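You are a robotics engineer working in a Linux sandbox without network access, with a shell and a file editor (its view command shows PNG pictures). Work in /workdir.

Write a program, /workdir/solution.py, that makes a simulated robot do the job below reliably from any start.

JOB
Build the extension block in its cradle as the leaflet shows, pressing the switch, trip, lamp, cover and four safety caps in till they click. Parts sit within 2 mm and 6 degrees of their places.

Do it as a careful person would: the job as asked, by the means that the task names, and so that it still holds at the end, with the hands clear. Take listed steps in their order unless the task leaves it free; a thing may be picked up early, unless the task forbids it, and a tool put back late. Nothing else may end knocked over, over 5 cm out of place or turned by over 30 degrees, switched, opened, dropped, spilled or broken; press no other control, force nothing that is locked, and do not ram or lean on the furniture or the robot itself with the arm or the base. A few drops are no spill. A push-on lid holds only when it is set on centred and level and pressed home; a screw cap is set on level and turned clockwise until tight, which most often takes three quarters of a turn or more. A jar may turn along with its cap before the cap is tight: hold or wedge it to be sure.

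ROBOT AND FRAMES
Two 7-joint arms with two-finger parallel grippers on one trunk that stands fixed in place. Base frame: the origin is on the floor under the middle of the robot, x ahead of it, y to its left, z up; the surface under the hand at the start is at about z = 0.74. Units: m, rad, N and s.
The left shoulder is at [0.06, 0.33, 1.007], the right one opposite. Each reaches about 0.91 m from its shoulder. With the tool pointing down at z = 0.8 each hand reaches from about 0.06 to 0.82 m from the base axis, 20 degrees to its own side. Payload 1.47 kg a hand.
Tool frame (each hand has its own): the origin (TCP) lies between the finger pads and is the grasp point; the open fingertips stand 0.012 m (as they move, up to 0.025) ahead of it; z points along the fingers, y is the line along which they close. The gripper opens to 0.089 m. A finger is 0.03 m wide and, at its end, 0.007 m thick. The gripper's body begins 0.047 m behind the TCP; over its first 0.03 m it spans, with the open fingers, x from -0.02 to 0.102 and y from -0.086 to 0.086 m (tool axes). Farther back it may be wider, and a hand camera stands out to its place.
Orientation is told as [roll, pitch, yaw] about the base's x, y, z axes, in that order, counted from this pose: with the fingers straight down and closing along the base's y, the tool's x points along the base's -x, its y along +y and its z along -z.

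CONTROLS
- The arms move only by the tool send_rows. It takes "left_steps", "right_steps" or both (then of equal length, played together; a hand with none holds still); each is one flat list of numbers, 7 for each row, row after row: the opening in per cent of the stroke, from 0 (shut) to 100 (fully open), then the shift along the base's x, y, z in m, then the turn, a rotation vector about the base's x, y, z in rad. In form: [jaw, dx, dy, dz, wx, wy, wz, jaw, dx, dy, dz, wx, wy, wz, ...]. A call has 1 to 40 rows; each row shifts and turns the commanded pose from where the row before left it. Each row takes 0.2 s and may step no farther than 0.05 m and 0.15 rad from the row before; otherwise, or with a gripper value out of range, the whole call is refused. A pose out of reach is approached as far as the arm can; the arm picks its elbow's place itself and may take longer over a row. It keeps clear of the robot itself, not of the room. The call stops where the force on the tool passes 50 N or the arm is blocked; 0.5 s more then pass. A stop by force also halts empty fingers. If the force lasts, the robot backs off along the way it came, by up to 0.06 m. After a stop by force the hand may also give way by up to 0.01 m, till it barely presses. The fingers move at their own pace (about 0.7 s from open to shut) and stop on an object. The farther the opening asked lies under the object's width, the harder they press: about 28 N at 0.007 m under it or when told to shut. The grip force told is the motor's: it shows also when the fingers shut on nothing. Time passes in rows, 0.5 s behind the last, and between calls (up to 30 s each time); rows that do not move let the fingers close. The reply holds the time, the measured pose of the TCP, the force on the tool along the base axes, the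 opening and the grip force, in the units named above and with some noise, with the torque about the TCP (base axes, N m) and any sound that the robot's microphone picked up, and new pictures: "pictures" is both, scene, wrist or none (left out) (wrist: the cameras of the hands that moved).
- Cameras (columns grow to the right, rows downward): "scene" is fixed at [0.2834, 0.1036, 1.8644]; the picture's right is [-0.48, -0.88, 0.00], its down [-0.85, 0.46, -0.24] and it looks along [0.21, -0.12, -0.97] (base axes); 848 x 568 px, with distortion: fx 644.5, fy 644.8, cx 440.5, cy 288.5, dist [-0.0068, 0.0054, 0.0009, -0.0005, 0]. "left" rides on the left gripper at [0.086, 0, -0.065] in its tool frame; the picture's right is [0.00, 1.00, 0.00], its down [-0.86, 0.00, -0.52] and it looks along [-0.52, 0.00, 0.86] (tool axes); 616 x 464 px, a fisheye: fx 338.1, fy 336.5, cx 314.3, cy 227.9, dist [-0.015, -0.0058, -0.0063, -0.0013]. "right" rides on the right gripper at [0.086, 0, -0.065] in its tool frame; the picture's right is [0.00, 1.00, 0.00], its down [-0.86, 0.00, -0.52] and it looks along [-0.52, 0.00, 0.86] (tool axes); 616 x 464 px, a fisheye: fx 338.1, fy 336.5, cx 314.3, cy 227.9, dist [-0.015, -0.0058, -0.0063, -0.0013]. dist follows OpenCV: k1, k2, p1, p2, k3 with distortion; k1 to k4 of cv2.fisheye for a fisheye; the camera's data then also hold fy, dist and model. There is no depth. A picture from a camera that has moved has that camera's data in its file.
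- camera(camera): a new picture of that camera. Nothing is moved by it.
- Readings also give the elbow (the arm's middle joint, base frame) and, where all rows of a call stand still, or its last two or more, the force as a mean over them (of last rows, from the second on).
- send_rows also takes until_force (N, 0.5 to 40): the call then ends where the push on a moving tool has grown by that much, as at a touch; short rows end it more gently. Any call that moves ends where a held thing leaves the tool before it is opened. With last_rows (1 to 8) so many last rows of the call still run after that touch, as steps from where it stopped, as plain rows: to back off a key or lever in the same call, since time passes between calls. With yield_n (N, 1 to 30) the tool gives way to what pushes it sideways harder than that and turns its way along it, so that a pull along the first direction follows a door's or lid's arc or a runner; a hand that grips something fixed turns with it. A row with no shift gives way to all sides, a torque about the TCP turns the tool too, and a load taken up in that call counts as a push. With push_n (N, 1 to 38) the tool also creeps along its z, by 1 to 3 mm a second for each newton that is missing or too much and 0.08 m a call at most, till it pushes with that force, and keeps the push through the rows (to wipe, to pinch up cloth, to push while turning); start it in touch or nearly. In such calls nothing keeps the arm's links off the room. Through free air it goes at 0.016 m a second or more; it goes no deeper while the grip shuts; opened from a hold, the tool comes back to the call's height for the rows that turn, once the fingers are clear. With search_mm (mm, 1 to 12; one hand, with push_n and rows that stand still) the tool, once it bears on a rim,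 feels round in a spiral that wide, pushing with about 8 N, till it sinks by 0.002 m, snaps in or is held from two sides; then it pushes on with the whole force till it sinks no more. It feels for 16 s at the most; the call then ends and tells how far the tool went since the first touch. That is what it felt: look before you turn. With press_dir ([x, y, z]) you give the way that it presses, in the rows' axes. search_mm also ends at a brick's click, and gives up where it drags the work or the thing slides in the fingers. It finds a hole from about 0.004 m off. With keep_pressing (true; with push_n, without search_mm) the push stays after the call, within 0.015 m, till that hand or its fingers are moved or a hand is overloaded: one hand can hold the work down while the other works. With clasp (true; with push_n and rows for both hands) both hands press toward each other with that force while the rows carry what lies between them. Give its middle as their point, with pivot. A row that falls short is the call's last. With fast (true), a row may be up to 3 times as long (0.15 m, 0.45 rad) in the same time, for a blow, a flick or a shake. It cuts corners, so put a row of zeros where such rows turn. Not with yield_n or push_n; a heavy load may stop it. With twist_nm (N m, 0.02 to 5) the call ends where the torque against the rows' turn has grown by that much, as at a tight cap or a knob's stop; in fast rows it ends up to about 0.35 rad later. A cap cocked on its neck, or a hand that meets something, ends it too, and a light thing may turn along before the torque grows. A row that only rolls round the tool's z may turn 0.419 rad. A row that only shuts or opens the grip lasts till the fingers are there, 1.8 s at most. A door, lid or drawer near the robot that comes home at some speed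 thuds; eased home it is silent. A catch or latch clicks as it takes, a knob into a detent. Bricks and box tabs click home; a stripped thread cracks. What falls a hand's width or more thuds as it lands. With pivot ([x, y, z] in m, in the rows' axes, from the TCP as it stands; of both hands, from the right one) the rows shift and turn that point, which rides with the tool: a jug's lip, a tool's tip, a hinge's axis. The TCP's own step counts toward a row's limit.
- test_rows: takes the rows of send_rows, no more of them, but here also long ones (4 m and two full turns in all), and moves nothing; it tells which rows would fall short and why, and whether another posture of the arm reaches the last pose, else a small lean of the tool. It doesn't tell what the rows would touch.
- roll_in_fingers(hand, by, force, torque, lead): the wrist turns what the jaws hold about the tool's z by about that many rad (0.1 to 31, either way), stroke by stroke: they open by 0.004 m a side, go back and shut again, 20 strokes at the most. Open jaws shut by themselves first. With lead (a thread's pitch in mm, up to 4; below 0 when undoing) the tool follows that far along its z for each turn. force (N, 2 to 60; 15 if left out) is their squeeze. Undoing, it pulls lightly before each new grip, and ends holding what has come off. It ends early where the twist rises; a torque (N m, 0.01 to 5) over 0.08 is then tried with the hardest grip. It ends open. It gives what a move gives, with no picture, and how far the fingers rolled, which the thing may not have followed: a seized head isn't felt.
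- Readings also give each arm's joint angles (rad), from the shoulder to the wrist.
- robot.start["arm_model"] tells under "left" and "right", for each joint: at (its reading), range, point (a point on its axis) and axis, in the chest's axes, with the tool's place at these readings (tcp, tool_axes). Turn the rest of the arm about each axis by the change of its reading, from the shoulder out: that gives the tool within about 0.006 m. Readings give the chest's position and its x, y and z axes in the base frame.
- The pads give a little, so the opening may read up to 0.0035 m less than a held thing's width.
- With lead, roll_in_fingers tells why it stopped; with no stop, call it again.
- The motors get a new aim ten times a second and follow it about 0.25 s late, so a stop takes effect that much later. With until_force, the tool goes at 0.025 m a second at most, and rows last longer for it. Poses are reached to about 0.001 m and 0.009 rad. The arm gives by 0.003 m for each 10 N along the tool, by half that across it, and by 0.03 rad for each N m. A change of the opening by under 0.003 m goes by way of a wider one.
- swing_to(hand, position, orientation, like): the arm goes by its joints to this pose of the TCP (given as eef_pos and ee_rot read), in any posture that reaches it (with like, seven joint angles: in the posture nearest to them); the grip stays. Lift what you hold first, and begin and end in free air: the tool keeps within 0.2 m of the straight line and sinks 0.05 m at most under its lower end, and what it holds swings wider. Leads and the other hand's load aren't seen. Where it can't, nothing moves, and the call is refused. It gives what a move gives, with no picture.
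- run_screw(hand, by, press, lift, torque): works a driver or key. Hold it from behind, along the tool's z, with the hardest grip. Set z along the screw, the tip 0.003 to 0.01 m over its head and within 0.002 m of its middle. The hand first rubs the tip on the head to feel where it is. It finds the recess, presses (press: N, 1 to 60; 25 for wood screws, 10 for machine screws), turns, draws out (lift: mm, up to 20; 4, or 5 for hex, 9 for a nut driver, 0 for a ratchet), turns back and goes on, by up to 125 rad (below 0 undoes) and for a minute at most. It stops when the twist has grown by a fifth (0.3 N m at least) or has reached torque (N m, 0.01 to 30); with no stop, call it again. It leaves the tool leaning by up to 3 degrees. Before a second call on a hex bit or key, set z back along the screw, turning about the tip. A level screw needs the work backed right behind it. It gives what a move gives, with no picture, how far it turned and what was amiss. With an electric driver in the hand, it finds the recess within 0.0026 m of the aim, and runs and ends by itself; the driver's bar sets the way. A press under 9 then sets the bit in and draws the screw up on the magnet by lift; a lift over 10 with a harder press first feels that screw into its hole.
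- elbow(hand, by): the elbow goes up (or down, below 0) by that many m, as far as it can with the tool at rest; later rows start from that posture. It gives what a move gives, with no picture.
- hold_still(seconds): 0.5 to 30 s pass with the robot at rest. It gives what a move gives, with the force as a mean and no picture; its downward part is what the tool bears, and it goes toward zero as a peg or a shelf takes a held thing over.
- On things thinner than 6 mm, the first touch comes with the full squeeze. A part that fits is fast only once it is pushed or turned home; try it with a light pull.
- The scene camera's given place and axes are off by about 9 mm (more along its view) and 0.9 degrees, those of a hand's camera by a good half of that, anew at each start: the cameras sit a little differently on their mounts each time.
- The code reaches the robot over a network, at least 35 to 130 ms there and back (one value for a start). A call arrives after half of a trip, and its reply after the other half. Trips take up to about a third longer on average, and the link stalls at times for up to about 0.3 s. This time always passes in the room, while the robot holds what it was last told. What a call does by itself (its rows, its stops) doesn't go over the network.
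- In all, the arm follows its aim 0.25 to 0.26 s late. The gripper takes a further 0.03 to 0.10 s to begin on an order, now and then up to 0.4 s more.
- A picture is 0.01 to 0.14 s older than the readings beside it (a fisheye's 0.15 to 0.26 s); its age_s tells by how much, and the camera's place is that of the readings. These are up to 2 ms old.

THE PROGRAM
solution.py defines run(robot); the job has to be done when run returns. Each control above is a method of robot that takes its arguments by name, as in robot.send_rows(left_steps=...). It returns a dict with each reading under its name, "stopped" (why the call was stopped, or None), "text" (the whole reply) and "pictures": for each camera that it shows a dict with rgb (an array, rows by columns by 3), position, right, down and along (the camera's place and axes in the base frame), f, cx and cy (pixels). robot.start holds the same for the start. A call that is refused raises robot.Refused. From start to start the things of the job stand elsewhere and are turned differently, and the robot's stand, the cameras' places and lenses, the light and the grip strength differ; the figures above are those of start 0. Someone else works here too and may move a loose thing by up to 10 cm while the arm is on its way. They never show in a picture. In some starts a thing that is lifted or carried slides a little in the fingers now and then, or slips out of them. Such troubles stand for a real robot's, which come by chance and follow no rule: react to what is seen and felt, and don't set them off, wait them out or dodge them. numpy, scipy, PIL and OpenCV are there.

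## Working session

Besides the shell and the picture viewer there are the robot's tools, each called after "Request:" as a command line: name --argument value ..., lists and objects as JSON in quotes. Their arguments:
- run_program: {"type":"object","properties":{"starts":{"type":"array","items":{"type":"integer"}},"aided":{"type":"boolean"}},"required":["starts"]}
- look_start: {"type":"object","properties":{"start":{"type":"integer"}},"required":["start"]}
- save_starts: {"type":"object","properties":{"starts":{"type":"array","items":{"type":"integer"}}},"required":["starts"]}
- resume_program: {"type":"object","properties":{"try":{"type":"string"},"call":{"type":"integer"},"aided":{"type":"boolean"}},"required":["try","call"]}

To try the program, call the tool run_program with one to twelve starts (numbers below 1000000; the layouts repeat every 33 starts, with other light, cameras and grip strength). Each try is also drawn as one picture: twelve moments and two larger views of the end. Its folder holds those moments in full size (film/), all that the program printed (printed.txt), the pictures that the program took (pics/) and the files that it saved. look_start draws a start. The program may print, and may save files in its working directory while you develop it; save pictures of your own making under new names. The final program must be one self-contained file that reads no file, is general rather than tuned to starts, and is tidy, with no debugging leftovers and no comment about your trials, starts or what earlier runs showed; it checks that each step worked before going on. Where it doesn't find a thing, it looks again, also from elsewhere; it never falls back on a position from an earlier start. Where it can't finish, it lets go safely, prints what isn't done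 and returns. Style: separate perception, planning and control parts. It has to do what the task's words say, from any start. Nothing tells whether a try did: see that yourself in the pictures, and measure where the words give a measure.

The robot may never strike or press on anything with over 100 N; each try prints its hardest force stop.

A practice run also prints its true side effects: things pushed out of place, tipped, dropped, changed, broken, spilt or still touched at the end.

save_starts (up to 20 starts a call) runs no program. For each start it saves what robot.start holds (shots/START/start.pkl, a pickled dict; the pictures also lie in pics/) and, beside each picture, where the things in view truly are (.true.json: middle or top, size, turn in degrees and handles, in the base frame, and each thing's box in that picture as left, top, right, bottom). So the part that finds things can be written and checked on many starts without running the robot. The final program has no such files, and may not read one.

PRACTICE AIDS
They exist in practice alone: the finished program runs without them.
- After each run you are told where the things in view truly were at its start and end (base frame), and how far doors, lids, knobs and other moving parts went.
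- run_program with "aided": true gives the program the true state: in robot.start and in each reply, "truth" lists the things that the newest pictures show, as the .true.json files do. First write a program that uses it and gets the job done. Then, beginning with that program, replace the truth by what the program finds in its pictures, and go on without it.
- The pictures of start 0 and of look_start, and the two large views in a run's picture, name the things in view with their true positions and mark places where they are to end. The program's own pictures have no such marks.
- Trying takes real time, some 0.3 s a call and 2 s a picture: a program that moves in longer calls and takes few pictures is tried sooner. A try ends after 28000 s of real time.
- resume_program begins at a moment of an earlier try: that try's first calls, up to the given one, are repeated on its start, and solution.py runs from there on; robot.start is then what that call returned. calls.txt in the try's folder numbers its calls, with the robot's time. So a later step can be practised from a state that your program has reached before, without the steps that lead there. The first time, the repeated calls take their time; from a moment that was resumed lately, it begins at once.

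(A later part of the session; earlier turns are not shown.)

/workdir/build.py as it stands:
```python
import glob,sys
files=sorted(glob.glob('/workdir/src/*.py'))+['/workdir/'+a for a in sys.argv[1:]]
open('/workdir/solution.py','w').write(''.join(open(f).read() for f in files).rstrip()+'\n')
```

```bash
cd /workdir && cat src/45_search.py src/75_scout.py
```

```text
# ======================================================================================
# Perception: finding things
# ======================================================================================

WORK_AREA = ((0.26, -0.62), (0.97, 0.62))


def ground_level(shell, points):
    """The height of the board or the table under points."""
    if shell is None:
        return np.full(points.shape[:-1], BOARD_TOP)
    return np.where(BOARD_SLAB.covers(apply(inverse(shell), points)), shell[2, 3], TABLE_TOP)


class Finder:
    """Searches a few sights for the things that lie on the bench."""

    CELL = 0.003
    # Rounds of a search: the sizes of its steps, whether they stay level, and the places and poses at each that go on.
    ROUNDS = ((1.5, 1), True, 30, 4), ((2, 1.5, 1, 0.7), True, 16, 2), ((1, 0.7, 0.5), False, 16, 1)

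    def __init__(self, sights, shell):
        self.sights, self.shell = sights, shell
        self.random = np.random.default_rng(0)

    def blank(self, bodies):
        for sight in self.sights:
            sight.blank(bodies)

    def consensus(self, area, colours, height):
        """A grid of points that high over the ground, and the share of the sights that see these colours there."""
        points = np.mgrid[area[0][0]:area[1][0]:self.CELL, area[0][1]:area[1][1]:self.CELL, 0:1][..., 0]
        points = points.transpose(1, 2, 0).astype(np.float32)
        points[..., 2] = ground_level(self.shell, points) + height
        sums, weights = np.zeros((2, *points.shape[:2]))
        for sight in self.sights:
            evidence, open_to_view = sight.at(points, np.array(colours)[:, None, None])
            weight = open_to_view * (0.25 / norm(points - sight.view.eye)) ** 4
            sums += weight * evidence.max(axis=0).clip(0)
            weights += weight
        return points, sums / (weights + 0.03)

    def _seeds(self, kind, area, count):
        """Places where the colours of a kind stand out."""
        points, values = self.consensus(area, [c for c in kind.shape.colours if c != HOLE], 0.007)
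        spacing = int(max(0.009, 0.12 * kind.shape.size.max()) / self.CELL)
        blur = 0.28 * np.median(kind.shape.size) / self.CELL
        values = cv2.GaussianBlur(values, (0, 0), blur) - cv2.GaussianBlur(values, (0, 0), 4 * blur)
        peaks = (values == cv2.dilate(values, np.ones((2 * spacing + 1,) * 2))) & (values > 0.04)
        return points[peaks][np.argsort(-values[peaks])][:count]

    def climb(self, kind, poses, scales, level, tries=24, stride=1):
        """Improves each pose by random steps of shrinking size, along the ground or in every way."""
        shape = kind.shape
        arms = np.sqrt(shape.size @ shape.size - shape.size ** 2) / 2
        spread = np.r_[0.002 + 0.08 * shape.size, 0.005 / arms]
        for scale in scales:
            steps = self.random.normal(size=(len(poses), tries, 6)) * spread * scale
            steps *= self.random.random(steps.shape) < 0.6
            steps[:, 0] = 0
            steps = steps.reshape(len(poses), -1, 3) @ np.swapaxes(poses[:, :3, :3], 1, 2)
            steps = steps.reshape(-1, 6) * ((1, 1, 0, 0, 0, 1) if level else 1)
            trials = np.repeat(poses, tries, axis=0)
            centres = apply_all(trials, shape.middle[None])[:, 0]
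            trials[:, :3, :3] = Rotation.from_rotvec(steps[:, 3:]).as_matrix() @ trials[:, :3, :3]
            trials[:, :3, 3] = centres + steps[:, :3] - trials[:, :3, :3] @ shape.middle
            net = coverage(self.sights, kind, trials, stride)[0].reshape(len(poses), tries)
            poses = trials.reshape(len(poses), tries, 4, 4)[np.arange(len(poses)), net.argmax(axis=1)]
        return poses, net.max(axis=1)

    def _guesses(self, kind, seeds, sectors):
        """For each seed and way of lying, the best turn within each of some sectors."""
        count = sectors * math.ceil(np.clip(kind.shape.size.max() / 0.003, 12, 48) / sectors)
        poses = np.array([shifted(turned_copies(rest, count), (*seed[:2], ground_level(self.shell, seed)))
                          for seed in seeds for rest in kind.rests]).reshape(-1, count // sectors, 4, 4)
        net = coverage(self.sights, kind, poses.reshape(-1, 4, 4), stride=3)[0].reshape(poses.shape[:2])
        return poses[np.arange(len(poses)), net.argmax(axis=1)]

    def spot(self, kind, area, count):
        """Rough poses of a kind at the likeliest few places of an area."""
        seeds = self._seeds(kind, area, 60)
        if len(seeds) == 0:
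            return []
        poses = self._guesses(kind, seeds, 2).reshape(len(seeds), -1, 4, 4)
        for scales, level, places, each in self.ROUNDS:
            moved, net = self.climb(kind, poses.reshape(-1, 4, 4), scales, level, stride=3)
            net = net.reshape(poses.shape[:2])
            kept = np.argsort(-net.max(axis=1))[:places, None]
            kept = kept, np.argsort(-net[kept[:, 0]], axis=1)[:, :each]
            poses, net = moved.reshape(poses.shape)[kept], net[kept]
        found = []
        for pose in poses[net > 0]:
            if not any(kind.overlaps(other, pose) for other in found):
                found.append(pose)
        return found[:count]

    def _showing(self, kind, pose):
        return [sight for sight in self.sights if coverage([sight], kind, pose[None])[1][0] > 20] or self.sights

    def fit(self, kind, pose, reaches=COARSE_TO_FINE[1:]):
        """The sighting nearest to a rough pose."""
        sights = self._showing(kind, pose)
        return Sighting(sights, kind, refine(sights, kind.shape, pose, FREE, reaches))

    def settle(self, free):
        """A sighting made to lie level on the ground, unless the part clearly leans on something."""
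        kind, sights = free.kind, self._showing(free.kind, free.pose)
        level = shifted(kind.nearest_rest(free.pose), (*free.centre[:2], ground_level(self.shell, free.centre)))
        if kind.slender:
            rolled = [about(free.centre, turn(roll * free.pose[:3, 0])) @ free.pose
                      for roll in np.linspace(-0.9, 0.9, 11)]
            rolled = [refine(sights, kind.shape, pose, turned_spring(UNROLLED, pose), (4, *FINE)) for pose in rolled]
            free = max((Sighting(sights, kind, pose) for pose in rolled), key=Sighting.rank)
            free = max(free, self.fit(kind, free.pose, FINE), key=Sighting.rank)
        level = Sighting(sights, kind, refine(sights, kind.shape, level, LEVEL, FINE))
        apart = norm(apply(level.pose, kind.shape.corners) - apply(free.pose, kind.shape.corners)).max()
        if level.merit > free.merit * (0.74 if kind.slender else 0.9 if apart < 0.003 else 0.98):
            return level
        free.pose = shifted(free.pose, Z * max(0, TABLE_TOP - apply(free.pose, kind.shape.corners)[:, 2].min()))
        return free

    def _fit_best(self, kind, poses, count):
        """Sightings from those poses that have enough colour for them and differ in attitude."""
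        net, rivals = coverage(self.sights, kind, np.array(poses))[0], []
        for k in np.argsort(-net):
            if net[k] >= net.max() - 0.4 * abs(net.max()) and all(kind.offset(poses[k], r)[1] > 0.25 for r in rivals):
                rivals.append(poses[k])
        return [self.fit(kind, rival) for rival in rivals[:count]]

    def examine(self, kind, pose):
        """Tries every way of lying at the place of a rough pose; gives the best sighting."""
        level = self._guesses(kind, [kind.centre(pose)], 4)
        level = self.climb(kind, level, (1.5, 1, 0.7, 0.5, 0.4, 0.3), level=True, stride=2)[0]
        loose = np.array([pose, *level])
        loose = self.climb(kind, loose, (1, 1, 0.7, 0.7, 0.5, 0.4, 0.3, 0.2), level=False, stride=2)[0]
        return self.confirm(max(self._fit_best(kind, [pose, *level, *loose], 8), key=Sighting.rank))

    def identify(self, part, radius):
        """The best sighting of a part at or near the place where it was last, or None."""
        kind, place = part.kind, part.centre[:2]
        others = [pose for pose in self.spot(kind, (place - radius, place + radius), 2)
                  if kind.offset(pose, part.pose)[0] > 0.006]
        sightings = [self.examine(kind, pose) for pose in (part.pose, *others)]
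        sightings = [s for s in sightings if s.trust > 1 and norm(s.centre[:2] - place) < 1.5 * radius]
        return max(sightings, key=Sighting.rank, default=None)

    def confirm(self, sighting):
        """The best of a sighting and those attitudes that look much like it."""
        others = self._fit_best(sighting.kind, [sighting.pose @ flip for flip in sighting.kind.lookalikes], 8)
        return self.settle(max(sighting, *others, key=Sighting.rank))

    def take_stock(self, wanted, area=WORK_AREA):
        """Sightings of the kinds in a list, big ones first; what is found hides what is behind it."""
        wanted, found = list(wanted), []
        for least_skin in (0.02, 0.003, 0, 0):
            kinds = [kind for kind in KINDS if kind in wanted and kind.shape.skin_areas.sum() > least_skin]
            rivals = [self.fit(kind, pose) for kind in kinds for pose in self.spot(kind, area, wanted.count(kind) + 3)]
            for rival in sorted(rivals, key=lambda sighting: -sighting.quality):
                if rival.kind in wanted and rival.trust > 0.6 \
                        and coverage(self.sights, rival.kind, rival.pose[None])[1][0] > 0.5 * rival.seen:
                    sighting = self.examine(rival.kind, rival.pose)
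                    if sighting.trust > 1:
                        wanted.remove(sighting.kind)
                        found.append(sighting)
                        self.blank([sighting.body])
        return found

    def find_held(self, kind, pose, tool):
        """A part in the fingers, which may have slid between the pads. It lies in their shade, so edges alone count."""
        def fitted(slide, reaches):
            start = tool @ pose_of(turn(Y * slide[2]), (slide[0], 0, slide[1])) @ inverse(tool) @ pose
            return Sighting(self.sights, kind, refine(self.sights, kind.shape, start, spring, reaches))

        spring = turned_spring(IN_HAND, tool)
        unmoved = fitted((0, 0, 0), FINE)
        slides = [(0, 0, 0), *(np.vstack([np.eye(3), -np.eye(3)]) * (0.005, 0.005, 0.25))]
        slid = [fitted(slide, COARSE_TO_FINE) for slide in slides]
        slid += [fitted((0, drop, 0), FINE) for drop in (0.0025, 0.0045, 0.0065)]
        best = max(slid, key=lambda sighting: sighting.edges)
        return best if best.edges > 1.2 * unmoved.edges else unmoved

    def _hide_behind(self, bodies):
        for sight in self.sights:
            sight.blockers = bodies

    def find_seated(self, kind, pose, surroundings):
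        """A part at or near its seat, where other things hide some of it."""
        self._hide_behind(surroundings)
        return Sighting(self.sights, kind, refine(self.sights, kind.shape, pose, NEAR_SEAT, FINE))

    def follow(self, shape, pose, surroundings):
        """A big level thing that may have shifted: its pose, and the number and share of its edge points found."""
        def fitted(start):
            fit = refine(self.sights, shape, start, PLANAR, FINE)
            found = np.concatenate([matched_edges(sight, shape, fit, 2).found(1.0) for sight in self.sights])
            return fit, found.sum(), found.sum() / (len(found) + 1)

        self._hide_behind(surroundings)
        fits = [fitted(pose)]
        if fits[0][2] < 0.62:
            rough = refine(self.sights, shape, pose, PLANAR, (20, 12, 8, 4))
            fits += [fitted(shifted(rough, 0.0013 * way)) for way in (0, X, -X, Y, -Y)]
        return max(fits, key=lambda fit: fit[1])

    def clutter(self):
        """Points on top of whatever else lies about, such as cords and plugs."""
        points, taken = [], True
        for height in (0.004, 0.014):
            grid, share = self.consensus(WORK_AREA, [NOT_GROUND], height)
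            taken = taken & (cv2.morphologyEx(share, cv2.MORPH_OPEN, np.ones((2, 2))) > 0.6)
            points.append(grid[taken] + height * Z)
        return np.vstack(points)

    def find_shell(self):
        """The shell lies near the front edge of the board, which tells its two ends apart."""
        pose = self.find_upright(SHELL_KIND, pose_of(position=BOARD_TOP * Z), np.arange(0.36, 0.76, 0.02),
                                 np.arange(-0.36, 0.37, 0.04), np.arange(20) * np.pi / 20)
        behind = np.mgrid[-0.35:0.35:0.01, 0.07:0.17:0.01, 0:1].reshape(3, -1).T
        return max(pose @ SHELL_KIND.twins,
                   key=lambda twin: sum(s.at(apply(twin, behind), WOOD)[0].sum() for s in self.sights))

    def find_upright(self, kind, frame, x, y, yaws):
        """The best level pose of a big thing, from a grid of places and turns in a frame."""
        poses = np.array([frame @ pose_of(rotation, (*place, 0)) for rotation in map(turn, np.outer(yaws, Z))
                          for place in itertools.product(x, y)])
        poses = poses[np.argsort(-coverage(self.sights, kind, poses)[0])[:8]]
        poses, net = self.climb(kind, poses, (1, 1, 0.7, 0.5, 0.4, 0.3), level=True)
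        return poses[np.argmax(net)]

    def find_leaflet(self):
        """The leaflet stands behind the board and faces it."""
        pose = self.find_upright(LEAFLET_KIND, shifted(self.shell, Z * (TABLE_TOP - BOARD_TOP)),
                                 np.arange(-0.3, 0.3, 0.03), np.arange(0.19, 0.36, 0.01), np.arange(-0.2, 0.21, 0.05))
        return refine(self.sights, LEAFLET, pose, LEVEL, (25, 15, 9, 6, 4))


# ======================================================================================
# Control: going to look
# ======================================================================================

# The point looked at (y outward), the tool's pitch and the camera's distance.
SURVEY_LOOKS = ((0.48, 0.35, 0.45, 0.26), (0.73, 0.35, 0.05, 0.28), (0.73, 0.11, 0.05, 0.28), (0.48, 0.11, 0.45, 0.26))
# The tool's yaw and pitch, the camera's distance, the jaws' opening, and how far along the shell it looks.
CALIBRATION_LOOKS = ((0, 0.45, 0.2, 0.089, 0.08), (0, -0.15, 0.16, 0.045, -0.07), (1.57, 0, 0.17, 0.02, 0.06),
                     (2.9, 0.3, 0.17, 0.066, -0.03), (4.5, 0.3, 0.19, 0.03, 0.04))
SEARCH_POINTS = [np.array([x, y, TABLE_TOP]) for x in (0.42, 0.62, 0.78) for y in (0, 0.22, -0.22, 0.44, -0.44)]
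BLOCK_LEVELS = (0.015, 0.03)  # heights over the board at which a part can lie that has fallen on the block


class Scout:
    """Moves the cameras to where they are needed and keeps the picture of the bench up to date."""

    def __init__(self, hands, bench, mover):
        self.hands, self.bench, self.mover = hands, bench, mover
        self.heading = 0.4

    def _look_from(self, hand, tools, jaw=STROKE):
        """The view from the first of some poses that the arm reaches, as a list of one or none."""
        for tool in tools:
            if hand.arm.posture(tool) is not None and self.mover.reach(hand, tool, jaw):
                return [hand.look()]
        return []

    def _look_at(self, point, distance, part=None):
        """Views of a point, or of a part there, from two sides, by the hand that is nearer or out already."""
        relief, screens = self.bench.relief(), self.bench.relief(but=[part]) if part else Relief()
        for hand in sorted(self.hands, key=lambda h: 0.12 * self.mover.parked(h) - h.arm.outward * point[1]):
            tools = viewpoints(hand.arm, relief, screens, point, distance, self.heading)
            if tools:
                return [view for tool in tools for view in self._look_from(hand, [tool])]
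        return []

    def _finder(self, views):
        return Finder([Evidence(view, self.bench.shell) for view in views], self.bench.shell)

    def survey(self):
        """Finds the shell, trues up both cameras on it, and then finds everything else."""
        bench, views, shells = self.bench, [], []
        for hand in self.hands:
            own = []
            for x, y, pitch, distance in SURVEY_LOOKS:
                point = np.array([x, y * hand.arm.outward, BOARD_TOP])
                yaw = np.arctan2(*(point - hand.arm.shoulder)[1::-1]) + self.heading * hand.arm.outward
                tools = [camera_pose(point, distance, attitude(yaw, lean)) for lean in (pitch, pitch - 0.25)]
                own += self._look_from(hand, tools)
            shells.append(self._calibrate(hand, shells[0] if shells else self._finder(own).find_shell()))
            bench.shell = nudged(shells[0], step_between(shells[0], shells[-1]) / 2)
            for view in own:
                view.set_mount(hand.mount)
            views += own
        finder = self._finder(views)
        bench.leaflet = finder.find_leaflet()
        finder.blank([(LEAFLET, bench.leaflet)])
        bench.loose = finder.take_stock(bench.missing())
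        bench.clutter = finder.clutter()

    def _calibrate(self, hand, shell):
        """Trues up a hand's camera; a look that is too far is aimed at the shell's nearer end or leans away."""
        views, outward = [], hand.arm.outward
        for yaw, pitch, distance, jaw, along in CALIBRATION_LOOKS:
            choices = itertools.product((pitch, pitch - 0.3 * np.cos(yaw)), (along, 0.12), (0, 0.3, -0.3))
            tools = [camera_pose(shell[:3, 3] + (0, y * outward, 0.008), distance,
                                 attitude(outward * yaw + aside, lean)) for lean, y, aside in choices]
            views += self._look_from(hand, tools, jaw)
        if len(views) < 3:
            raise Setback(f"the {hand.side} hand could not look the shell over")
        mount, shell, share = calibrate(views, shell)
        if share < 0.5:
            raise Setback("the shell was not made out")
        hand.mount = mount
        return shell

    def search(self, kind):
        """Looks for the parts of a kind whose places are not known: first where one was last, then everywhere."""
        bench = self.bench
        last = bench.last_seen.get(kind, bench.shell[:3, 3])
        block = apply(bench.shell, SHELL_BULK.corners)[:, :2]
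        for point in [last, *sorted([bench.shell[:3, 3], *SEARCH_POINTS], key=lambda point: norm(point - last))]:
            finder = self._finder(self._look_at(point, 0.22))
            finder.blank([(LEAFLET, bench.leaflet), *bench.parts()])
            areas = [(0, (point[:2] - 0.16, point[:2] + 0.16))]
            areas += [(height, (block.min(axis=0) - 0.01, block.max(axis=0) + 0.01)) for height in BLOCK_LEVELS]
            for height, area in areas if finder.sights else ():
                bench.loose += Finder(finder.sights, shifted(bench.shell, height * Z)).take_stock(bench.missing(), area)
                if kind not in bench.missing():
                    return
        self.heading += 1.3

    def inspect(self, part):
        """Finds the exact pose of a part and of its neighbours. Gives the finder for a last look."""
        bench = self.bench
        finder = self._finder(self._look_at(part.centre, 0.14 + 0.25 * part.kind.shape.size[0], part))
        finder.blank([(LEAFLET, bench.leaflet)])
        for other in bench.loose:
            touching = (other.kind.shape.size[0] + part.kind.shape.size[0]) / 2
            if other is not part and norm(other.centre - part.centre) < 0.05 + touching:
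                sighting = finder.fit(other.kind, other.pose)
                if sighting.trust > 1 and sighting.seen > 1500:
                    other.pose = finder.settle(sighting).pose
        finder.blank(bench.parts(but=[part]))
        sighting = finder.identify(part, 0.04) if finder.sights else None
        if sighting is None:
            bench.lose(part)
            raise Setback(f"the {part.kind.name} is not where it was")
        part.pose = sighting.pose
        return finder

    def recheck(self, part, hand, finder):
        """A last look from just above a part. Gives the small motion by which its pose was corrected."""
        kind, before, last = part.kind, part.pose, self._finder([hand.look()])
        last.blank([(LEAFLET, self.bench.leaflet), *self.bench.parts(but=[part])])
        finder = Finder(finder.sights + last.sights, finder.shell)
        part.pose = kind.nearest_twin(finder.confirm(finder.fit(kind, before, FINE)).pose, before)
        distance, angle = kind.offset(part.pose, before)
        if distance > 0.004 or angle > 0.2 or last.fit(kind, part.pose, FINE).traced < 0.5:
            raise Setback(f"the {kind.name} does not lie as it seemed to")
        return part.pose @ inverse(before)

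    def check_load(self, hand, helper=None):
        """Finds how a part lies in the fingers, and trues up the shell behind it. Tells whether the part has slid."""
        load, views = hand.load, [each.look() for each in (hand, helper) if each]
        finder, tool = self._finder(views), views[0].tool
        if helper:
            finder.sights[0].blank(jaws(views[1].tool, views[1].opening))
            finder.sights[1].blank(jaws(tool, views[0].opening))
        seen = inverse(tool) @ finder.find_held(load.kind, tool @ load.pose, tool).pose
        slid = norm(apply(seen, load.kind.shape.corners) - apply(load.pose, load.kind.shape.corners)).max() > 0.0025
        load.pose = nudged(load.pose, step_between(load.pose, seen) * (1 if slid else 0.5))
        if not helper:
            self._track(finder, [(load.kind.shape, tool @ load.pose)])
        return slid

    def _outside(self):
        """What shows of the block, with its place in the shell's frame."""
        return (COVER, COVER_KIND.seats[0]) if self.bench.covered else (SHELL, np.eye(4))

    def _track(self, finder, also=()):
        """Trues up the shell's pose, since the board can slide. Tells whether the block was made out."""
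        bench, (shape, place) = self.bench, self._outside()
        others = [body for body in bench.parts() if body[0] is not shape]
        pose, found, share = finder.follow(shape, bench.shell @ place, [*others, *also])
        if found < 100 or share < 0.48:
            return False
        step = step_between(bench.shell, pose @ inverse(place))
        bench.shell = nudged(bench.shell, step * (1 - 1 / (1 + found / 400 + (norm(step[:3]) / 0.0009) ** 4)))
        return True

    def _sits(self, finder, kind, seat):
        goal = self.bench.shell @ seat
        sighting = finder.find_seated(kind, goal, [(SHELL, self.bench.shell), *self.bench.parts(but=[seat])])
        distance, angle = kind.offset(sighting.pose, goal)
        return sighting.traced > 0.8 and distance < 0.002 and angle < 0.11

    def check_seat(self, kind, seat):
        """Whether a part is seen in its seat by the hand that has just left it, or else from two other sides."""
        views = [min(self.hands, key=self.mover.parked).look()]
        for again in (False, True):
            if again:
                views = self._look_at(kind.centre(self.bench.shell @ seat), 0.15 + 0.25 * kind.shape.size[0])
            finder = self._finder(views)
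            if views and self._track(finder) and self._sits(finder, kind, seat):
                return True
        return False

    def audit(self):
        """Looks the block over from end to end. Gives those of its unlatched parts that are not seen in their seats."""
        bench = self.bench
        ends = [apply(bench.shell, x * X + 0.02 * Z) for x in (-0.08, 0.05)]
        finder = self._finder([view for end in ends for view in self._look_at(end, 0.17)])
        if not (finder.sights and self._track(finder)):
            self._find_block()
            raise Setback("the block was not where it had been")
        return [(kind, seat) for kind, seat in bench.seated
                if not (bench.covered or kind.clicks or kind.slender or self._sits(finder, kind, seat))]

    def _find_block(self):
        """Looks for a block that has been moved a good way."""
        bench, (shape, place) = self.bench, self._outside()
        views, steps = self._look_at(bench.shell[:3, 3], 0.3), np.arange(-0.12, 0.13, 0.02)
        finder = Finder([Evidence(view) for view in views], None)
        kind = COVER_KIND if bench.covered else SHELL_KIND
        pose = finder.find_upright(kind, bench.shell @ place, steps, steps, 4 * steps)
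        if views and finder.follow(shape, pose, ())[2] > 0.35:
            bench.shell = finder.follow(shape, pose, ())[0] @ inverse(place)
```

```bash
cd /workdir && cat src/80_fitter.py src/90_job.py dev/core.py dev/ed.py dev/sb.sh
```

```text
# ======================================================================================
# Control: taking parts up, handing them over, and putting them in
# ======================================================================================

GIVE = 0.0005  # metres that the aim has to go on for each newton of push
PROBES = [0, *(0.0012 * way for way in (X, -X, Y, -Y)), *(0.0015 * (s * X + t * Y) for s in BOTH for t in BOTH)]


class Fitter:
    """Carries out plans."""

    def __init__(self, hands, bench, planner, mover, scout):
        self.hands, self.bench, self.planner, self.mover, self.scout = hands, bench, planner, mover, scout
        self.link = hands[0].link
        self.meddled = False  # whether a part has been over the block and did not end in its seat

    def carry_out(self, part, plan, finder):
        """Moves a part as planned. Tells whether a click was heard as it went in."""
        hand, place = self.hands[plan.place.hand], inverse(self.bench.shell) @ plan.place.pose
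        self._pick(part, plan.pick, finder)
        if plan.handover:
            self._hand_over(*plan.handover)
        self.meddled, clicks = plan.seats, self.link.clicks
        if not plan.seats:
            self._lower(hand, self._hover(hand, place))
        elif not any(self._insert(hand, self._hover(hand, place), probes) for probes in (PROBES[:5], PROBES)):
            self._fail(hand, plan.place.tool, f"the {part.kind.name} did not go into its seat")
        self._let_go(hand, part)
        self.meddled = False
        return self.link.clicks > clicks

    def _fail(self, hand, tool, reason):
        self.planner.failures.append((hand.index, tool))
        raise Setback(reason)

    def _pick(self, part, stance, finder):
        hand = self.hands[stance.hand]
        self.mover.travel(hand, backed(stance.tool, STANDOFF), stance.width + self.planner.spare(part, stance))
        correction = self.scout.recheck(part, hand, finder)
        step, across = step_between(stance.tool, correction @ stance.tool), stance.tool[:3, 0]
        step[3:] -= across * (step[3:] @ across)  # the pads square up a sideways lean by themselves
        self._seize(hand, part.kind, stance, nudged(stance.tool, step))
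        self.bench.lose(part)

    def _seize(self, hand, kind, stance, tool):
        """Comes in along the fingers, feels for the ground under a flat part, shuts, and checks the width held."""
        opening, standoff = hand.jaw, backed(tool, STANDOFF)
        hand.follow([*line(hand.aim, standoff, 0.005), *line(standoff, tool, 0.005)], until_force=5)
        if norm(step_between(hand.pose, tool)[:3]) < 0.003:
            if apply(tool, hand_cloud(stance.width))[:, 2].min() < ground_level(self.bench.shell, tool[:3, 3]) + 0.003:
                hand.glide(shifted(hand.aim, -0.005 * Z), 0.001, until_force=2.5)
            hand.set_jaw(0)
            if hand.opening > SHUT and abs(hand.opening - stance.width) < 0.0032:
                miss = apply(inverse(hand.pose), tool[:3, 3])
                hand.load = Part(kind, shifted(inverse(stance.tool) @ stance.pose, miss * (1, 0, 1)))
                return
            hand.set_jaw(opening)
        hand.glide(standoff, 0.01)
        self._fail(hand, tool, f"the fingers did not get hold of the {kind.name}")

    def _hand_over(self, giving, taking):
        giver, taker = self.hands[giving.hand], self.hands[taking.hand]
        self.mover.travel(giver, giving.tool)
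        self.mover.travel(taker, backed(taking.tool, WITHDRAWAL), taking.width + 2 * LEAST_SPARE, alone=False)
        try:
            taker.glide(backed(taking.tool, STANDOFF))
            self.scout.check_load(giver, taker)
            grasp = inverse(taking.pose) @ taking.tool
            pair = Grasps([(inverse(giver.load.pose), giving.width, 0), (grasp, taking.width, 0)])
            if pair.gaps([0], [1])[0] < 0.001:
                raise Setback(f"the {giver.load.kind.name} has slid too far to be handed over")
            self._seize(taker, giver.load.kind, taking, giver.pose @ giver.load.pose @ grasp)
            giver.load = None
            giver.set_jaw(giving.width + 2 * LEAST_SPARE)
        finally:
            empty = taker if giver.load else giver
            empty.glide(backed(empty.aim, WITHDRAWAL), 0.02)
            self.mover.park(empty)

    def _hover(self, hand, place):
        """Brings a part over a place in the shell's frame and trues it up. Gives the tool's pose for that place."""
        relief, tool = self.bench.relief(), self.bench.shell @ place @ inverse(hand.load.pose)
        lift = max(0.022, relief.lift(tool[None], hand_cloud(hand.opening, hand.load), aside=8, above=8)[0])
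        if norm(hand.aim[:3, 3] - tool[:3, 3]) > lift:
            self.mover.travel(hand, shifted(tool, lift * Z))
        else:
            hand.glide(shifted(tool, lift * Z), 0.01)
        slid = self.scout.check_load(hand)
        tool = self.bench.shell @ place @ inverse(hand.load.pose)
        if slid and np.isinf(self.bench.relief().crowding(tool[None], np.array([hand.opening]))[0]):
            raise Setback(f"the {hand.load.kind.name} has slid too far in the fingers")
        hand.glide(shifted(tool, lift * Z), 0.005)
        return tool

    def _sink(self, hand, tool, force, step):
        """Goes straight down until it pushes with about that force. Gives the height left to the tool's goal."""
        bottom = min(tool[2, 3], hand.aim[2, 3]) - force * GIVE
        hand.glide(shifted(hand.aim, Z * (bottom - hand.aim[2, 3])), step, until_force=force)
        return hand.pose[2, 3] - tool[2, 3]

    def _lower(self, hand, tool):
        if self._sink(hand, tool, 3, 0.004) > 0.005:
            self._fail(hand, tool, f"something is in the way of the {hand.load.kind.name}")

    def _insert(self, hand, tool, probes):
        """Pushes a part home; where it catches, it is lifted and tried a little aside. Tells whether it went in."""
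        kind, clicks = hand.load.kind, self.link.clicks
        for probe in probes:
            if probe is not PROBES[0]:
                lifted = shifted(hand.aim, 0.004 * Z)
                hand.follow([lifted, shifted(tool, probe + Z * (lifted[2, 3] - tool[2, 3]))])
            if self._sink(hand, tool, 5, 0.004) < 0.003 or self._sink(hand, tool, 10, 0.002) < 0.003:
                for force in (8, 14, 19) if kind.clicks else (8,):
                    if force == 8 or self.link.clicks == clicks:
                        hand.glide(shifted(hand.aim, Z * (hand.pose[2, 3] - force * GIVE - hand.aim[2, 3])), 0.002)
            if hand.pose[2, 3] - tool[2, 3] < 0.002 or self.link.clicks > clicks:
                return True
        hand.glide(shifted(hand.aim, Z * max(0.004, tool[2, 3] + 0.018 - hand.aim[2, 3])), 0.01)
        return False

    def _let_go(self, hand, part):
        """Takes the push off, opens a little and draws back."""
        hand.glide(hand.pose, 0.01)
        part.pose, hand.load = hand.pose @ hand.load.pose, None
        self.bench.loose.append(part)
        hand.set_jaw(hand.opening + LEAST_SPARE)
        hand.glide(backed(hand.aim, STANDOFF), 0.012)

    def press(self, kind, seat):
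        """Presses with shut fingers on a part that lies in its seat. Tells whether that made a click."""
        clicks = self.link.clicks
        for point in apply(self.bench.shell @ seat, kind.press_points):
            stance = self.planner.pressing(point)
            if stance:
                hand, tool = self.hands[stance.hand], shifted(stance.tool, -PRESS_GAP * Z)
                self.mover.travel(hand, shifted(tool, 0.015 * Z), 0)
                self._sink(hand, tool, 16 if kind.clicks else 6, 0.002)
                hand.glide(shifted(tool, 0.03 * Z), 0.01)
        return self.link.clicks > clicks

    def drag(self, part, start, end):
        """Presses lightly on a part with shut fingers and draws it along."""
        hand, shift = self.hands[start.hand], end.tool[:3, 3] - start.tool[:3, 3]
        self.planner.failures.append((hand.index, start.tool))
        self.mover.travel(hand, shifted(start.tool, 0.02 * Z), 0)
        if self._sink(hand, shifted(start.tool, -0.002 * Z), 3, 0.002) < 0.004:
            hand.glide(shifted(hand.aim, shift), 0.004, push_n=4, press_dir=[0, 0, -1])
            part.pose = shifted(part.pose, DRAG_SHARE * shift)
        hand.aim = shifted(hand.aim, Z * (hand.pose[2, 3] - hand.aim[2, 3]))
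        hand.glide(shifted(hand.aim, 0.03 * Z), 0.01)

    def empty_hands(self):
        """Lays down on the mat whatever a hand still holds."""
        for hand in self.hands:
            if hand.load and hand.opening < SHUT:
                self.bench.last_seen[hand.load.kind] = np.r_[hand.pose[:2, 3], TABLE_TOP]
                hand.load = None
            if hand.load:
                stance = self.planner.release(hand.index, hand.load, hand.opening)
                if stance is None:
                    raise Setback(f"there is no place to lay down the {hand.load.kind.name}")
                self._lower(hand, self._hover(hand, inverse(self.bench.shell) @ stance.pose))
                self._let_go(hand, Part(hand.load.kind, stance.pose))


# ======================================================================================
# The job
# ======================================================================================

ATTEMPTS = 20


class Job:
    """Puts the parts in, in the leaflet's order."""

    def __init__(self, robot):
        self.link = Link(robot)
        self.hands, self.bench = self.link.hands, Bench()
        self.planner = Planner(self.bench, [hand.arm for hand in self.hands])
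        self.mover = Mover(self.hands, self.bench, self.planner)
        self.scout = Scout(self.hands, self.bench, self.mover)
        self.fitter = Fitter(self.hands, self.bench, self.planner, self.mover, self.scout)
        self.pressed, self.audit_due = [], False

    def remaining(self):
        return [(kind, seat) for kind in KINDS for seat in kind.seats
                if not any(seat is taken for _, taken in self.bench.seated)]

    def unlatched(self):
        """How many of the seated parts with a latch have not been heard to click, or have let go since."""
        return max(0, sum(kind.clicks for kind, _ in self.bench.seated) - (self.link.clicks - self.link.pops))

    def work(self):
        self.persist(self.scout.survey)
        while self.remaining():
            self.audit_due |= self.remaining()[0][0] is COVER_KIND
            self.persist(self.advance)

    def persist(self, step):
        """Repeats a step until it is done; after a setback the hands are emptied and the looks come from elsewhere."""
        for _ in range(ATTEMPTS):
            try:
                self.fitter.empty_hands()
                if step() is not False:
                    self.scout.heading = 0.4
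                    return
            except (Setback, ValueError) as setback:  # a fit to pictures that show nothing ends in a ValueError
                print(f"Trying again: {setback}.")
                self.scout.heading += 1.3
                self.audit_due |= self.fitter.meddled
        raise Setback("too many attempts at one step")

    def advance(self):
        """Takes the part that is due one move nearer to its seat. Tells whether it is home."""
        if not self.remaining():
            return True
        bench, (kind, seat) = self.bench, self.remaining()[0]
        for _ in range(2):
            if kind in bench.missing():
                self.scout.search(kind)
        if self.audit_due and not bench.on_block() and not self.audit():
            return False
        goal = bench.shell @ seat
        part = max((each for each in bench.loose if each.kind is kind), default=None,
                   key=lambda each: (kind.overlaps(goal, each.pose), each in bench.on_block(), each.centre[1]))
        if part is None:
            raise Setback(f"no {kind.name} was found")
        finder = self.scout.inspect(part)
        distance, angle = kind.offset(part.pose, goal)
        if distance < 0.004 and angle < 0.2 and not any(seat is other for other in self.pressed):
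            self.pressed.append(seat)
            return self.accept(part, seat, self.fitter.press(kind, seat))
        drag = self.planner.dragging(part)
        if drag:
            self.fitter.drag(part, *drag)
            return False
        plan = self.planner.plan(part, seat)
        if plan is None:
            self.make_room(part, seat)
            return False
        clicked = self.fitter.carry_out(part, plan, finder)
        return plan.seats and self.accept(part, seat, clicked or kind.clicks and self.fitter.press(kind, seat))

    def accept(self, part, seat, clicked):
        """A part is done once it has clicked or is seen in its seat; latches that are not home get pressed again."""
        self.bench.seat(part, seat)
        if not (self.scout.check_seat(part.kind, seat) or clicked):
            self.bench.unseat(part.kind, seat)
            raise Setback(f"the {part.kind.name} is not seen in its seat")
        for kind, taken in 2 * self.bench.seated:
            if kind.clicks and self.unlatched():
                self.fitter.press(kind, taken)
        return True

    def audit(self):
        """Tells whether all that was put in is still in place; what is not has to be done again."""
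        upset = [entry for entry in self.scout.audit() if not self.scout.check_seat(*entry)]
        for kind, seat in upset:
            self.bench.unseat(kind, seat)
        self.audit_due = self.fitter.meddled = False
        return not upset

    def make_room(self, part, seat):
        """Takes away the nearest of the parts that block a part or its seat."""
        bench = self.bench
        own = np.vstack([apply(pose, part.kind.shape.cloud[::10]) for pose in (part.pose, bench.shell @ seat)])
        gaps = {other: other.kind.shape.distance(apply(inverse(other.pose), own)).min() for other in bench.loose}
        near = sorted((other for other in gaps if other is not part and gaps[other] < 0.06), key=gaps.get)
        for other in near if self.planner.plan(part, seat, without=near) else ():
            if self.planner.clearing(other):
                finder = self.scout.inspect(other)
                plan = self.planner.clearing(other)
                if plan:
                    self.fitter.carry_out(other, plan, finder)
                    return
        raise Setback(f"no way was found to take up the {part.kind.name} and put it in")

    def leave(self):
        """Lets go of everything and takes both hands out of the way."""
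        for step in (self.fitter.empty_hands, *(functools.partial(self.mover.park, hand) for hand in self.hands)):
            try:
                step()
            except Setback as setback:
                print(f"While leaving: {setback}.")


def run(robot):
    job = Job(robot)
    try:
        job.work()
    except Setback as setback:
        print(f"Giving up: {setback}.")
    job.leave()
    undone = [kind.name for kind, _ in job.remaining()] + ["a latch that was not heard to click"] * job.unlatched()
    print(f"Not done: {', '.join(undone)}." if undone else "The extension block is built.")
import glob,sys,os,pickle,time
os.environ.setdefault('OMP_NUM_THREADS','1'); os.environ.setdefault('OPENBLAS_NUM_THREADS','1')
for _f in sorted(glob.glob('/workdir/src/*.py')): exec(compile(open(_f).read(),_f,'exec'))
np.set_printoptions(precision=3,suppress=True,linewidth=200)
_R0=np.diag([-1.,1,-1])
def toolpose(last,h): return pose_of(Rotation.from_euler('xyz',last[h+'_ee_rot']).as_matrix()@_R0,last[h+'_eef_pos'])
def campose(p):
    M=np.array([p['right'],p['down'],p['along']]).T
    u,_,vt=np.linalg.svd(M); return pose_of(u@vt,p['position'])
def load(r): return pickle.load(open(f'/workdir/runs/{r}/log.pkl','rb'))
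def mkview(e,mount=NOMINAL_MOUNT,mode='tool'):
    tag,h,o,last=e; p=o['pictures'][h]
    T=toolpose(last,h) if mode=='tool' else campose(p)@inverse(NOMINAL_MOUNT)
    v=View(p,T,last[h+'_width'],mount); v.tag=tag; v.hand=h; v.truth=o.get('truth'); v.last=last; v.pic=p
    return v
def overlay(view,bodies,S=4,pad=15,box=None,gamma=0.7,block=True,res=False):
    P=[];ED=[]
    for sh,po in bodies:
        e=Edges(view,sh,po,([b for b in view.fingers() if sh is not FINGER]+[b for b in bodies if b[1] is not po]) if block else ()); e.locate(po); P.append(e.pixels); ED.append(e)
    A=np.vstack(P)
    if box is None:
        if len(A)==0: return np.zeros((10,10,3),np.uint8)
        lo=np.maximum(A.min(0)-pad,0).astype(int); hi=np.minimum(A.max(0)+pad,view.lens.size).astype(int)
    else: lo=np.array(box[:2]); hi=np.array(box[2:])
    im=view.rgb[lo[1]:hi[1],lo[0]:hi[0],::-1]
    im=cv2.resize((255*(im/255.)**gamma).astype(np.uint8),None,fx=S,fy=S,interpolation=cv2.INTER_CUBIC)
    for k,e in enumerate(ED):
        for q,a in zip(e.pixels,e.along):
            u=(q-lo+0.5)*S-0.5; d=a*S*0.5
            cv2.line(im,tuple(((u-d)*16).astype(int)),tuple(((u+d)*16).astype(int)),[(0,0,255),(255,0,255),(0,255,255),(0,255,0)][k%4],1,cv2.LINE_AA,4)
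    return np.ascontiguousarray(im[::-1,::-1])
def tile(ims,out,W=1900):
    rows=[];cur=[];w=0
    for i in ims:
        i=i[:,:W]
        if w+i.shape[1]>W and cur: rows.append(cur);cur=[];w=0
        cur.append(i);w+=i.shape[1]
    rows.append(cur)
    R=[]
    for r in rows:
        H=max(i.shape[0] for i in r); a=np.hstack([cv2.copyMakeBorder(i,0,H-i.shape[0],0,0,0) for i in r]); R.append(a)
    W=max(a.shape[1] for a in R)
    cv2.imwrite(out,np.vstack([cv2.copyMakeBorder(a,0,0,0,W-a.shape[1],0) for a in R]))
def sub(f,a,b,n=1):
    import glob
    f=glob.glob('/workdir/src/%s*'%f)[0] if f[:2].isdigit() else f
    s=open(f).read(); assert a in s,(f,a); open(f,'w').write(s.replace(a,b,n))
def between(f,a,b,new):
    import glob
    f=glob.glob('/workdir/src/%s*'%f)[0] if f[:2].isdigit() else f
    s=open(f).read(); i=s.index(a); j=s.index(b,i) if b else len(s); open(f,'w').write(s[:i]+new+s[j:])
#!/bin/bash
# setbacks with context:  sb.sh run [before after]
for f in /workdir/runs/$1_*/trace.txt; do echo "#### $(basename $(dirname $f)) $(tail -1 $f)"; grep -v "block \[\|seat \[\|heard\|unw\|swing_to None\|swing_to was" $f | cut -c1-160 | grep -B${2:-5} -A${3:-1} "SETBACK\|Traceback\|  drag"; done
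```

```bash
cd /workdir && python build.py && md5sum solution.py && cat src/67_routes.py src/70_hand.py
```

```text
94d63bf21f010b4e36ea13cccf759458  solution.py
# ======================================================================================
# Planning: ways through the air, and places to look from
# ======================================================================================

STRIDE = 0.04


def routes(arm, joints, start, goal, cloud, relief):
    """Ways over everything to a goal, the best first: each a rise, and the poses from there on."""
    posture = arm.posture(goal, margin=-0.2)
    if posture is None:
        return
    blend, angle = arm.attitudes(start, joints, goal, posture)
    ways = []
    for pull in (0, 0.08, 0.18):
        first, last = (shifted(pose, -X * np.clip(pose[0, 3] - 0.45, 0, pull)) for pose in (start, goal))
        way = last[:3, 3] - first[:3, 3]
        shares = np.linspace(0, 1, 2 + int(max(norm(way) / STRIDE, angle / 0.115)))
        poses = [pose_of(blend(share), first[:3, 3] + share * way) for share in shares]
        poses = np.array([start, *line(start, first, STRIDE), *poses, *line(last, goal, STRIDE)] if pull else poses)
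        lifts = relief.lift(poses, cloud)
        poses[:, 2, 3] = poses[:, 2, 3].clip((poses[:, 2, 3] + lifts)[lifts > 0].max(initial=0))
        ways.append((lifts.max().clip(0) + 0.3 * pull, poses))
    for _, poses in sorted(ways, key=lambda way: way[0]):
        rise = line(start, poses[0], 0.025) if poses[0, 2, 3] > start[2, 3] else []
        descent = [poses[-1], *line(poses[-1], goal, 0.025)] if poses[-1, 2, 3] > goal[2, 3] else []
        yield rise, [*poses[1:], *descent]


def camera_pose(point, distance, rotation):
    """The tool pose with that attitude from which the camera looks straight at a point."""
    return pose_of(rotation, point - rotation @ apply(NOMINAL_MOUNT, distance * Z))


def viewpoints(arm, relief, screens, point, distance, heading):
    """Two tool poses that see a point past the screens from different sides, the first from near a heading."""
    bearing = np.arctan2(*(point - arm.shoulder)[1::-1])
    looks = np.array(list(itertools.product(np.array([0.4, 1.0, 1.7, 2.3, 2.9, -2.3, -1.7, -1.0, -0.4]),
                                            (0, -0.3, -0.55, 0.3), (0, 0.03, 0.07))))
    tools = np.array([camera_pose(point, distance + farther, attitude(bearing + arm.outward * yaw, pitch))
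                      for yaw, pitch, farther in looks])
    costs = arm.strain(tools) / 2 + 2 * np.abs(looks[:, 1]) + 20 * looks[:, 2]
    sight_lines = np.array([pose_of(rotation, point) for rotation in (tools @ NOMINAL_MOUNT)[:, :3, :3]])
    costs += 2 * (screens.lift(sight_lines, np.outer(np.arange(0.003, 0.07, 0.002), -Z), aside=0, above=0) > 0)
    costs[relief.lift(tools, hand_cloud(STROKE), aside=12, above=12) > 0] = np.inf
    chosen, wishes = [], 0.5 * np.abs(np.angle(np.exp(1j * (looks[:, 0] - heading))))
    for _ in range(2):
        ranking = np.argsort(costs + wishes)[:30]
        best = next((k for k in ranking if np.isfinite(costs[k]) and arm.reaches(tools[k])), None)
        if best is not None:
            chosen.append(tools[best])
            wishes = 2.5 * np.abs(np.abs(looks[:, 0] - looks[best, 0]) - 1.3)
    return chosen


# ======================================================================================
# Control: the hands
# ======================================================================================

SHUT = 0.0015
MOST_ROWS = 40
OPEN_AIR = np.array([(0.5, 0.3, 0.94), (0.52, 0.3, 1.02), (0.43, 0.33, 0.92)])
ROW_GRAIN = np.repeat([1e-4, 1e-3], 3)  # rows are sent in steps that the robot takes without rounding


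class Setback(Exception):
    """A step did not work out; the scene has to be looked at again."""


class Link:
    """The robot, with its hands, its latest readings and how many latches it has heard take and let go."""

    def __init__(self, robot):
        self.robot, self.readings = robot, robot.start
        self.hands = [Hand(self, index) for index in range(2)]
        self.clicks = self.pops = 0

    def call(self, control, **arguments):
        try:
            self.readings = getattr(self.robot, control)(**arguments)
        except self.robot.Refused as refusal:
            raise Setback(f"{control} was refused: {refusal}") from None
        if self.readings["stopped"]:
            for hand in self.hands:
                hand.aim = hand.pose
        sounds = str(self.readings.get("heard"))
        self.clicks += sounds.count("snap") + sounds.count("click")
        self.pops += sounds.count("pop")
        return self.readings


class Hand:
    """Moves one tool and keeps track of the pose and opening that it was told, and of what it holds."""

    def __init__(self, link, index):
        self.link, self.index, self.side = link, index, ("left", "right")[index]
        self.arm = Arm(link.robot.start, self.side)
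        self.mount = NOMINAL_MOUNT
        self.aim, self.jaw, self.load = self.pose, STROKE, None

    @property
    def pose(self):
        return tool_pose(self.link.readings, self.side)

    @property
    def joints(self):
        return np.array(self.link.readings[f"{self.side}_joint angles"])

    @property
    def opening(self):
        return self.link.readings[f"{self.side}_width"]

    @property
    def wound_up(self):
        """Whether the arm has drifted into a posture with little room left in its joints."""
        return np.abs(self.joints[[0, 2, 4]]).max() > 2

    def look(self):
        self.follow([self.aim] * 2, pictures="wrist")
        return View(self.link.readings["pictures"][self.side], self.pose, self.opening, self.mount)

    def set_jaw(self, opening):
        self.jaw = min(opening, STROKE)
        self.follow([self.aim])

    def _rows(self, poses):
        """The argument that takes the tool through some poses, and the aims on the way."""
        rows, aims = [], [self.aim]
        for pose in poses:
            step = np.round(step_between(aims[-1], pose) / ROW_GRAIN) * ROW_GRAIN
            rows += [100 * self.jaw / STROKE, *step.tolist()]
            aims.append(nudged(aims[-1], step))
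        return {f"{self.side}_steps": rows}, aims

    def can_follow(self, poses):
        rows = self._rows(poses[::-math.ceil(len(poses) / MOST_ROWS)][::-1])[0]
        return "short" not in self.link.robot.test_rows(**rows)["text"]

    def follow(self, poses, **options):
        """Sends the tool through the poses, a row each. Tells whether it came to the last."""
        for first in range(0, len(poses), MOST_ROWS):
            rows, aims = self._rows(poses[first:first + MOST_ROWS])
            reply = self.link.call("send_rows", **rows, **options)
            arrived = not reply["stopped"] and "out of reach" not in reply["text"]
            self.aim = aims[-1] if arrived else self.pose
            if "row's line" in str(reply["stopped"]):
                way = [pose for start, end in itertools.pairwise(aims) for pose in line(start, end, ROW_GRAIN[0])]
                self.aim = way[np.argmin(norm(np.array(way)[:, :3, 3] - self.aim[:3, 3]))]
            if self.load and self.opening < SHUT:
                raise Setback(f"the {self.load.kind.name} slipped out of the fingers")
            if not arrived:
                return False
        return True

    def glide(self, goal, step=0.025, **options):
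        """A straight move, by at most `step` a row."""
        return self.follow(line(self.aim, goal, step), **options)

    def swing(self, goal):
        """Goes to a pose by the joints, into the plainest posture. Tells whether the robot found a way."""
        angles = Rotation.from_matrix(goal[:3, :3] @ TOOL_DOWN).as_euler("xyz")
        try:
            reply = self.link.call("swing_to", hand=self.side, position=goal[:3, 3].tolist(),
                                   orientation=angles.tolist(), like=self.arm.posture(goal).tolist())
        except Setback:
            return False
        self.aim = self.pose if reply["stopped"] else goal
        return not reply["stopped"]


class Mover:
    """Takes a hand across the bench while the other one waits at its side."""

    def __init__(self, hands, bench, planner):
        self.hands, self.bench, self.planner = hands, bench, planner

    def parking(self, hand):
        return pose_of(attitude(1.2 * hand.arm.outward), (0.33, 0.5 * hand.arm.outward, 0.97))

    def parked(self, hand):
        return norm(hand.aim[:3, 3] - self.parking(hand)[:3, 3]) < 0.02

    def park(self, hand):
        if not self.parked(hand):
            self.travel(hand, self.parking(hand), alone=False)

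    def travel(self, hand, goal, jaw=None, alone=True):
        if not self.reach(hand, goal, jaw, alone):
            self.planner.failures.append((hand.index, goal))
            raise Setback(f"the {hand.side} arm found no way to its goal")

    def reach(self, hand, goal, jaw=None, alone=True):
        """Goes to a pose and sets the jaws on the way. Tells whether it got there."""
        if alone:
            self.park(self.hands[1 - hand.index])
        if not hand.wound_up and self._go(hand, goal, jaw) and not hand.wound_up:
            return True
        self._unwind(hand)
        return self._go(hand, goal, jaw)

    def _unwind(self, hand):
        """Takes the arm to an easy posture in open air, if need be with the tool turned straight down first."""
        places, rotation = OPEN_AIR * (1, hand.arm.outward, 1), hand.aim[:3, :3]
        for place in places:
            if not self._go(hand, pose_of(rotation, place)):
                hand.glide(shifted(hand.aim, Z * max(0, place[2] - hand.aim[2, 3])))
            if any(hand.swing(pose_of(attitude(np.pi), end)) for end in places):
                return
            rotation = shortest_turn(rotation[:, 2], -Z) @ rotation

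    def _go(self, hand, goal, jaw=None):
        other, jaw = self.hands[1 - hand.index], hand.jaw if jaw is None else jaw
        cloud = np.vstack([hand_cloud(hand.opening, hand.load), hand_cloud(max(jaw, hand.opening * bool(hand.load)))])
        relief = self.bench.relief(also=gripper(other.aim, other.opening))
        for rise, onward in routes(hand.arm, hand.joints, hand.aim, goal, cloud, relief):
            if hand.can_follow(rise + onward):
                if not hand.follow(rise):
                    break
                hand.jaw = jaw
                return hand.follow(onward)
        return False
```

```bash
cd /workdir && dev/sb.sh 035 6 2 | cut -c1-170 | head -120
```

```text
#### 035_start11  174   372 END
 158   339   seized w17.9/17.4 miss [ 0.6  0.1 -0.5]
 159   344    !! send_rows None ['right hand out of reach, approached as far as the arm can: row 20 (row 20: joint 7 at its end (1 is at the shoulder); short by
 160   345   held [52] [-0.2  0.1  0.3] [ 0.1  0.3 -0. ] f0.36 r0.37 s0.63 err[ 0.3  0.4 -0.2] tilt 74/74 prior err[ 0.1  0.  -0.2] tilt 74/74
 161   346    !! send_rows None ['right hand out of reach, approached as far as the arm can: row 1 (row 1: joint 7 at its end (1 is at the shoulder); short by 0
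 162   347    !! send_rows None ['right hand out of reach, approached as far as the arm can: row 3 (row 3: joint 7 at its end (1 is at the shoulder); short by 0
 162   347   sink 3 left 10.0 [ 1.9 -1.4]
 162   347   SETBACK something is in the way of the cord entry
 162   347 Traceback (most recent call last):
  File "solution.py", line 2500, in run
    if move(poses, finder): finder = look(tag + ' ' + where, (3.0, 1.7, 0.4))
#### 035_start14  237   552 END
 212   489   seen [67, 68] [638.8 -111.0 752.5] err[-0.2  0.  -0.5] tilt 92/90 f0.74 r0.81 s0.69
 212   489 == seat down
 212   489   plan 12.6 R t15 cy tip[-2, 0, 21] HANDOVER -> L t15 cy tip[2, 0, 2] SEAT
 214   495   recheck [-0. -0. -0.] err[-0.3  0.  -0.5] tilt 89/90
 217   500   seized w22.3/21.6 miss [-0.6 -0.3 -1.1]
 223   516   held [70, 71] [ 0.1  0.  -0.4] [ 0.3  2.3 -0.2] f0.84 r0.84 s0.63 err[-0.5  0.8 -0.2] tilt 167/167 prior err[-0.6  1.1 -0.4] tilt 165/167
 227   522   SETBACK the fingers did not get hold of the cord entry
 229   531 Traceback (most recent call last):
  File "solution.py", line 2503, in run
    if move(bench.shell @ kind.seats[0] @ twins, finder, True):
#### 035_start18  168   378 END
 144   319   recheck [ 0.   0.  -0.2] err[ 0.2 -0.3 -1.2] tilt 89/90
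 146   322   seized w8.9/8.7 miss [ 0.4 -0.3 -0.6]
 152   337   held [50, 51] [ 0.2 -0.2 -1. ] [ 0.4 -1.7 -0.3] f0.61 r0.37 s0.67 err[ 0.6 -0.1 -0.1] tilt 91/90 prior err[ 0.3 -1.1 -0.3] tilt 90/90
 154   340   seized w18.2/17.4 miss [ 0.3  0.3 -0.7]
 159   356   held [52] [-0.1  0.1 -0.1] [-0.1 -0.6  0.1] f-0.04 r0.03 s0.39 err[0.1 4.3 3.7] tilt 90/92 prior err[-0.1  4.4  3.6] tilt 90/92
 161   358   sink 3 left 7.9 [ 0.3 -0.5]
 161   358   SETBACK something is in the way of the cord entry
 161   358 Traceback (most recent call last):
  File "solution.py", line 2500, in run
    if move(poses, finder): finder = look(tag + ' ' + where, (3.0, 1.7, 0.4))
--
  File "solution.py", line 2118, in _fail
    raise Setback(reason)
<run_path>.Setback: something is in the way of the cord entry

 164   367   held [53] [-4.7  0.1  0.3] [-0.1  0.1  0.1] f0.05 r0.23 s0.24 err[0.1 1.2 3.5] tilt 90/92 prior err[ 0.2 -3.5  3.9] tilt 90/92
 166   370   sink 3 left 7.9 [0.4 0.1]
 166   370   SETBACK something is in the way of the cord entry
 168   378 END
#### 035_start2  283   599 END
#### 035_start22  168   356 END
 149   322   seen [47, 48] [386.5 30.4 750.8] err[ 0.5 -0.6 -0.2] tilt 90/90 f0.90 r0.91 s0.76
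 153   328   seen [49, 50] [386.7 30.4 750.8] err[ 0.7 -0.6 -0.2] tilt 90/90 f0.89 r0.90 s0.72
 153   328 == flat wood
 153   328   plan 7.5 L t44 cz tip[-9, 0, 9] -> L t45 cz tip[-9, 0, 9] mat[641.3  70. ]
 155   334   recheck [-0.3 -0.1 -0.1] err[ 0.4 -0.7 -0.2] tilt 90/90
 158   339   seized w18.1/17.4 miss [-0.6 -0.2 -0. ]
 162   347   SETBACK the left arm found no way to its goal
 162   347 Traceback (most recent call last):
  File "solution.py", line 2500, in run
    if move(poses, finder): finder = look(tag + ' ' + where, (3.0, 1.7, 0.4))
--
    self.mover.travel(hand, shifted(tool, lift * Z))
    ~~~~~~~~~~~~~~~~~^^^^^^^^^^^^^^^^^^^^^^^^^^^^^^^
  File "solution.py", line 1861, in travel
    raise Setback(f"the {hand.side} arm found no way to its goal")
<run_path>.Setback: the left arm found no way to its goal

 165   351   SETBACK the left arm found no way to its goal
 168   356   SETBACK the left arm found no way to its goal
 168   356 END
#### 035_start25  296   641 END
#### 035_start3  321   664 END
#### 035_start6  187   421 END
 161   363   recheck [ 0.1  0.1 -0. ] err[ 0.  -0.5  0.1] tilt 90/90
 163   366   seized w9.0/8.7 miss [ 0.3 -0.5 -0.8]
 169   387   held [52, 53] [0.4 0.2 0.3] [-0.3 -0.1  0. ] f0.42 r0.50 s0.78 err[-0.3  0.3  0.4] tilt 39/39 prior err[ 0.  -0.1  0.4] tilt 39/39
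 171   390   seized w17.7/17.4 miss [-0.2 -0.5 -0.5]
 176   402   held [54] [ 0.6 -0.1 -0.1] [ 0.1 -0.9  0. ] f0.68 r0.62 s0.72 err[ 0.7  0.5 -0.2] tilt 90/90 prior err[ 0.3  0.1 -0.3] tilt 90/90
 178   404   sink 3 left 12.6 [ 1.1 -0.5]
 178   404   SETBACK something is in the way of the cord entry
 178   404 Traceback (most recent call last):
  File "solution.py", line 2500, in run
    if move(poses, finder): finder = look(tag + ' ' + where, (3.0, 1.7, 0.4))
```

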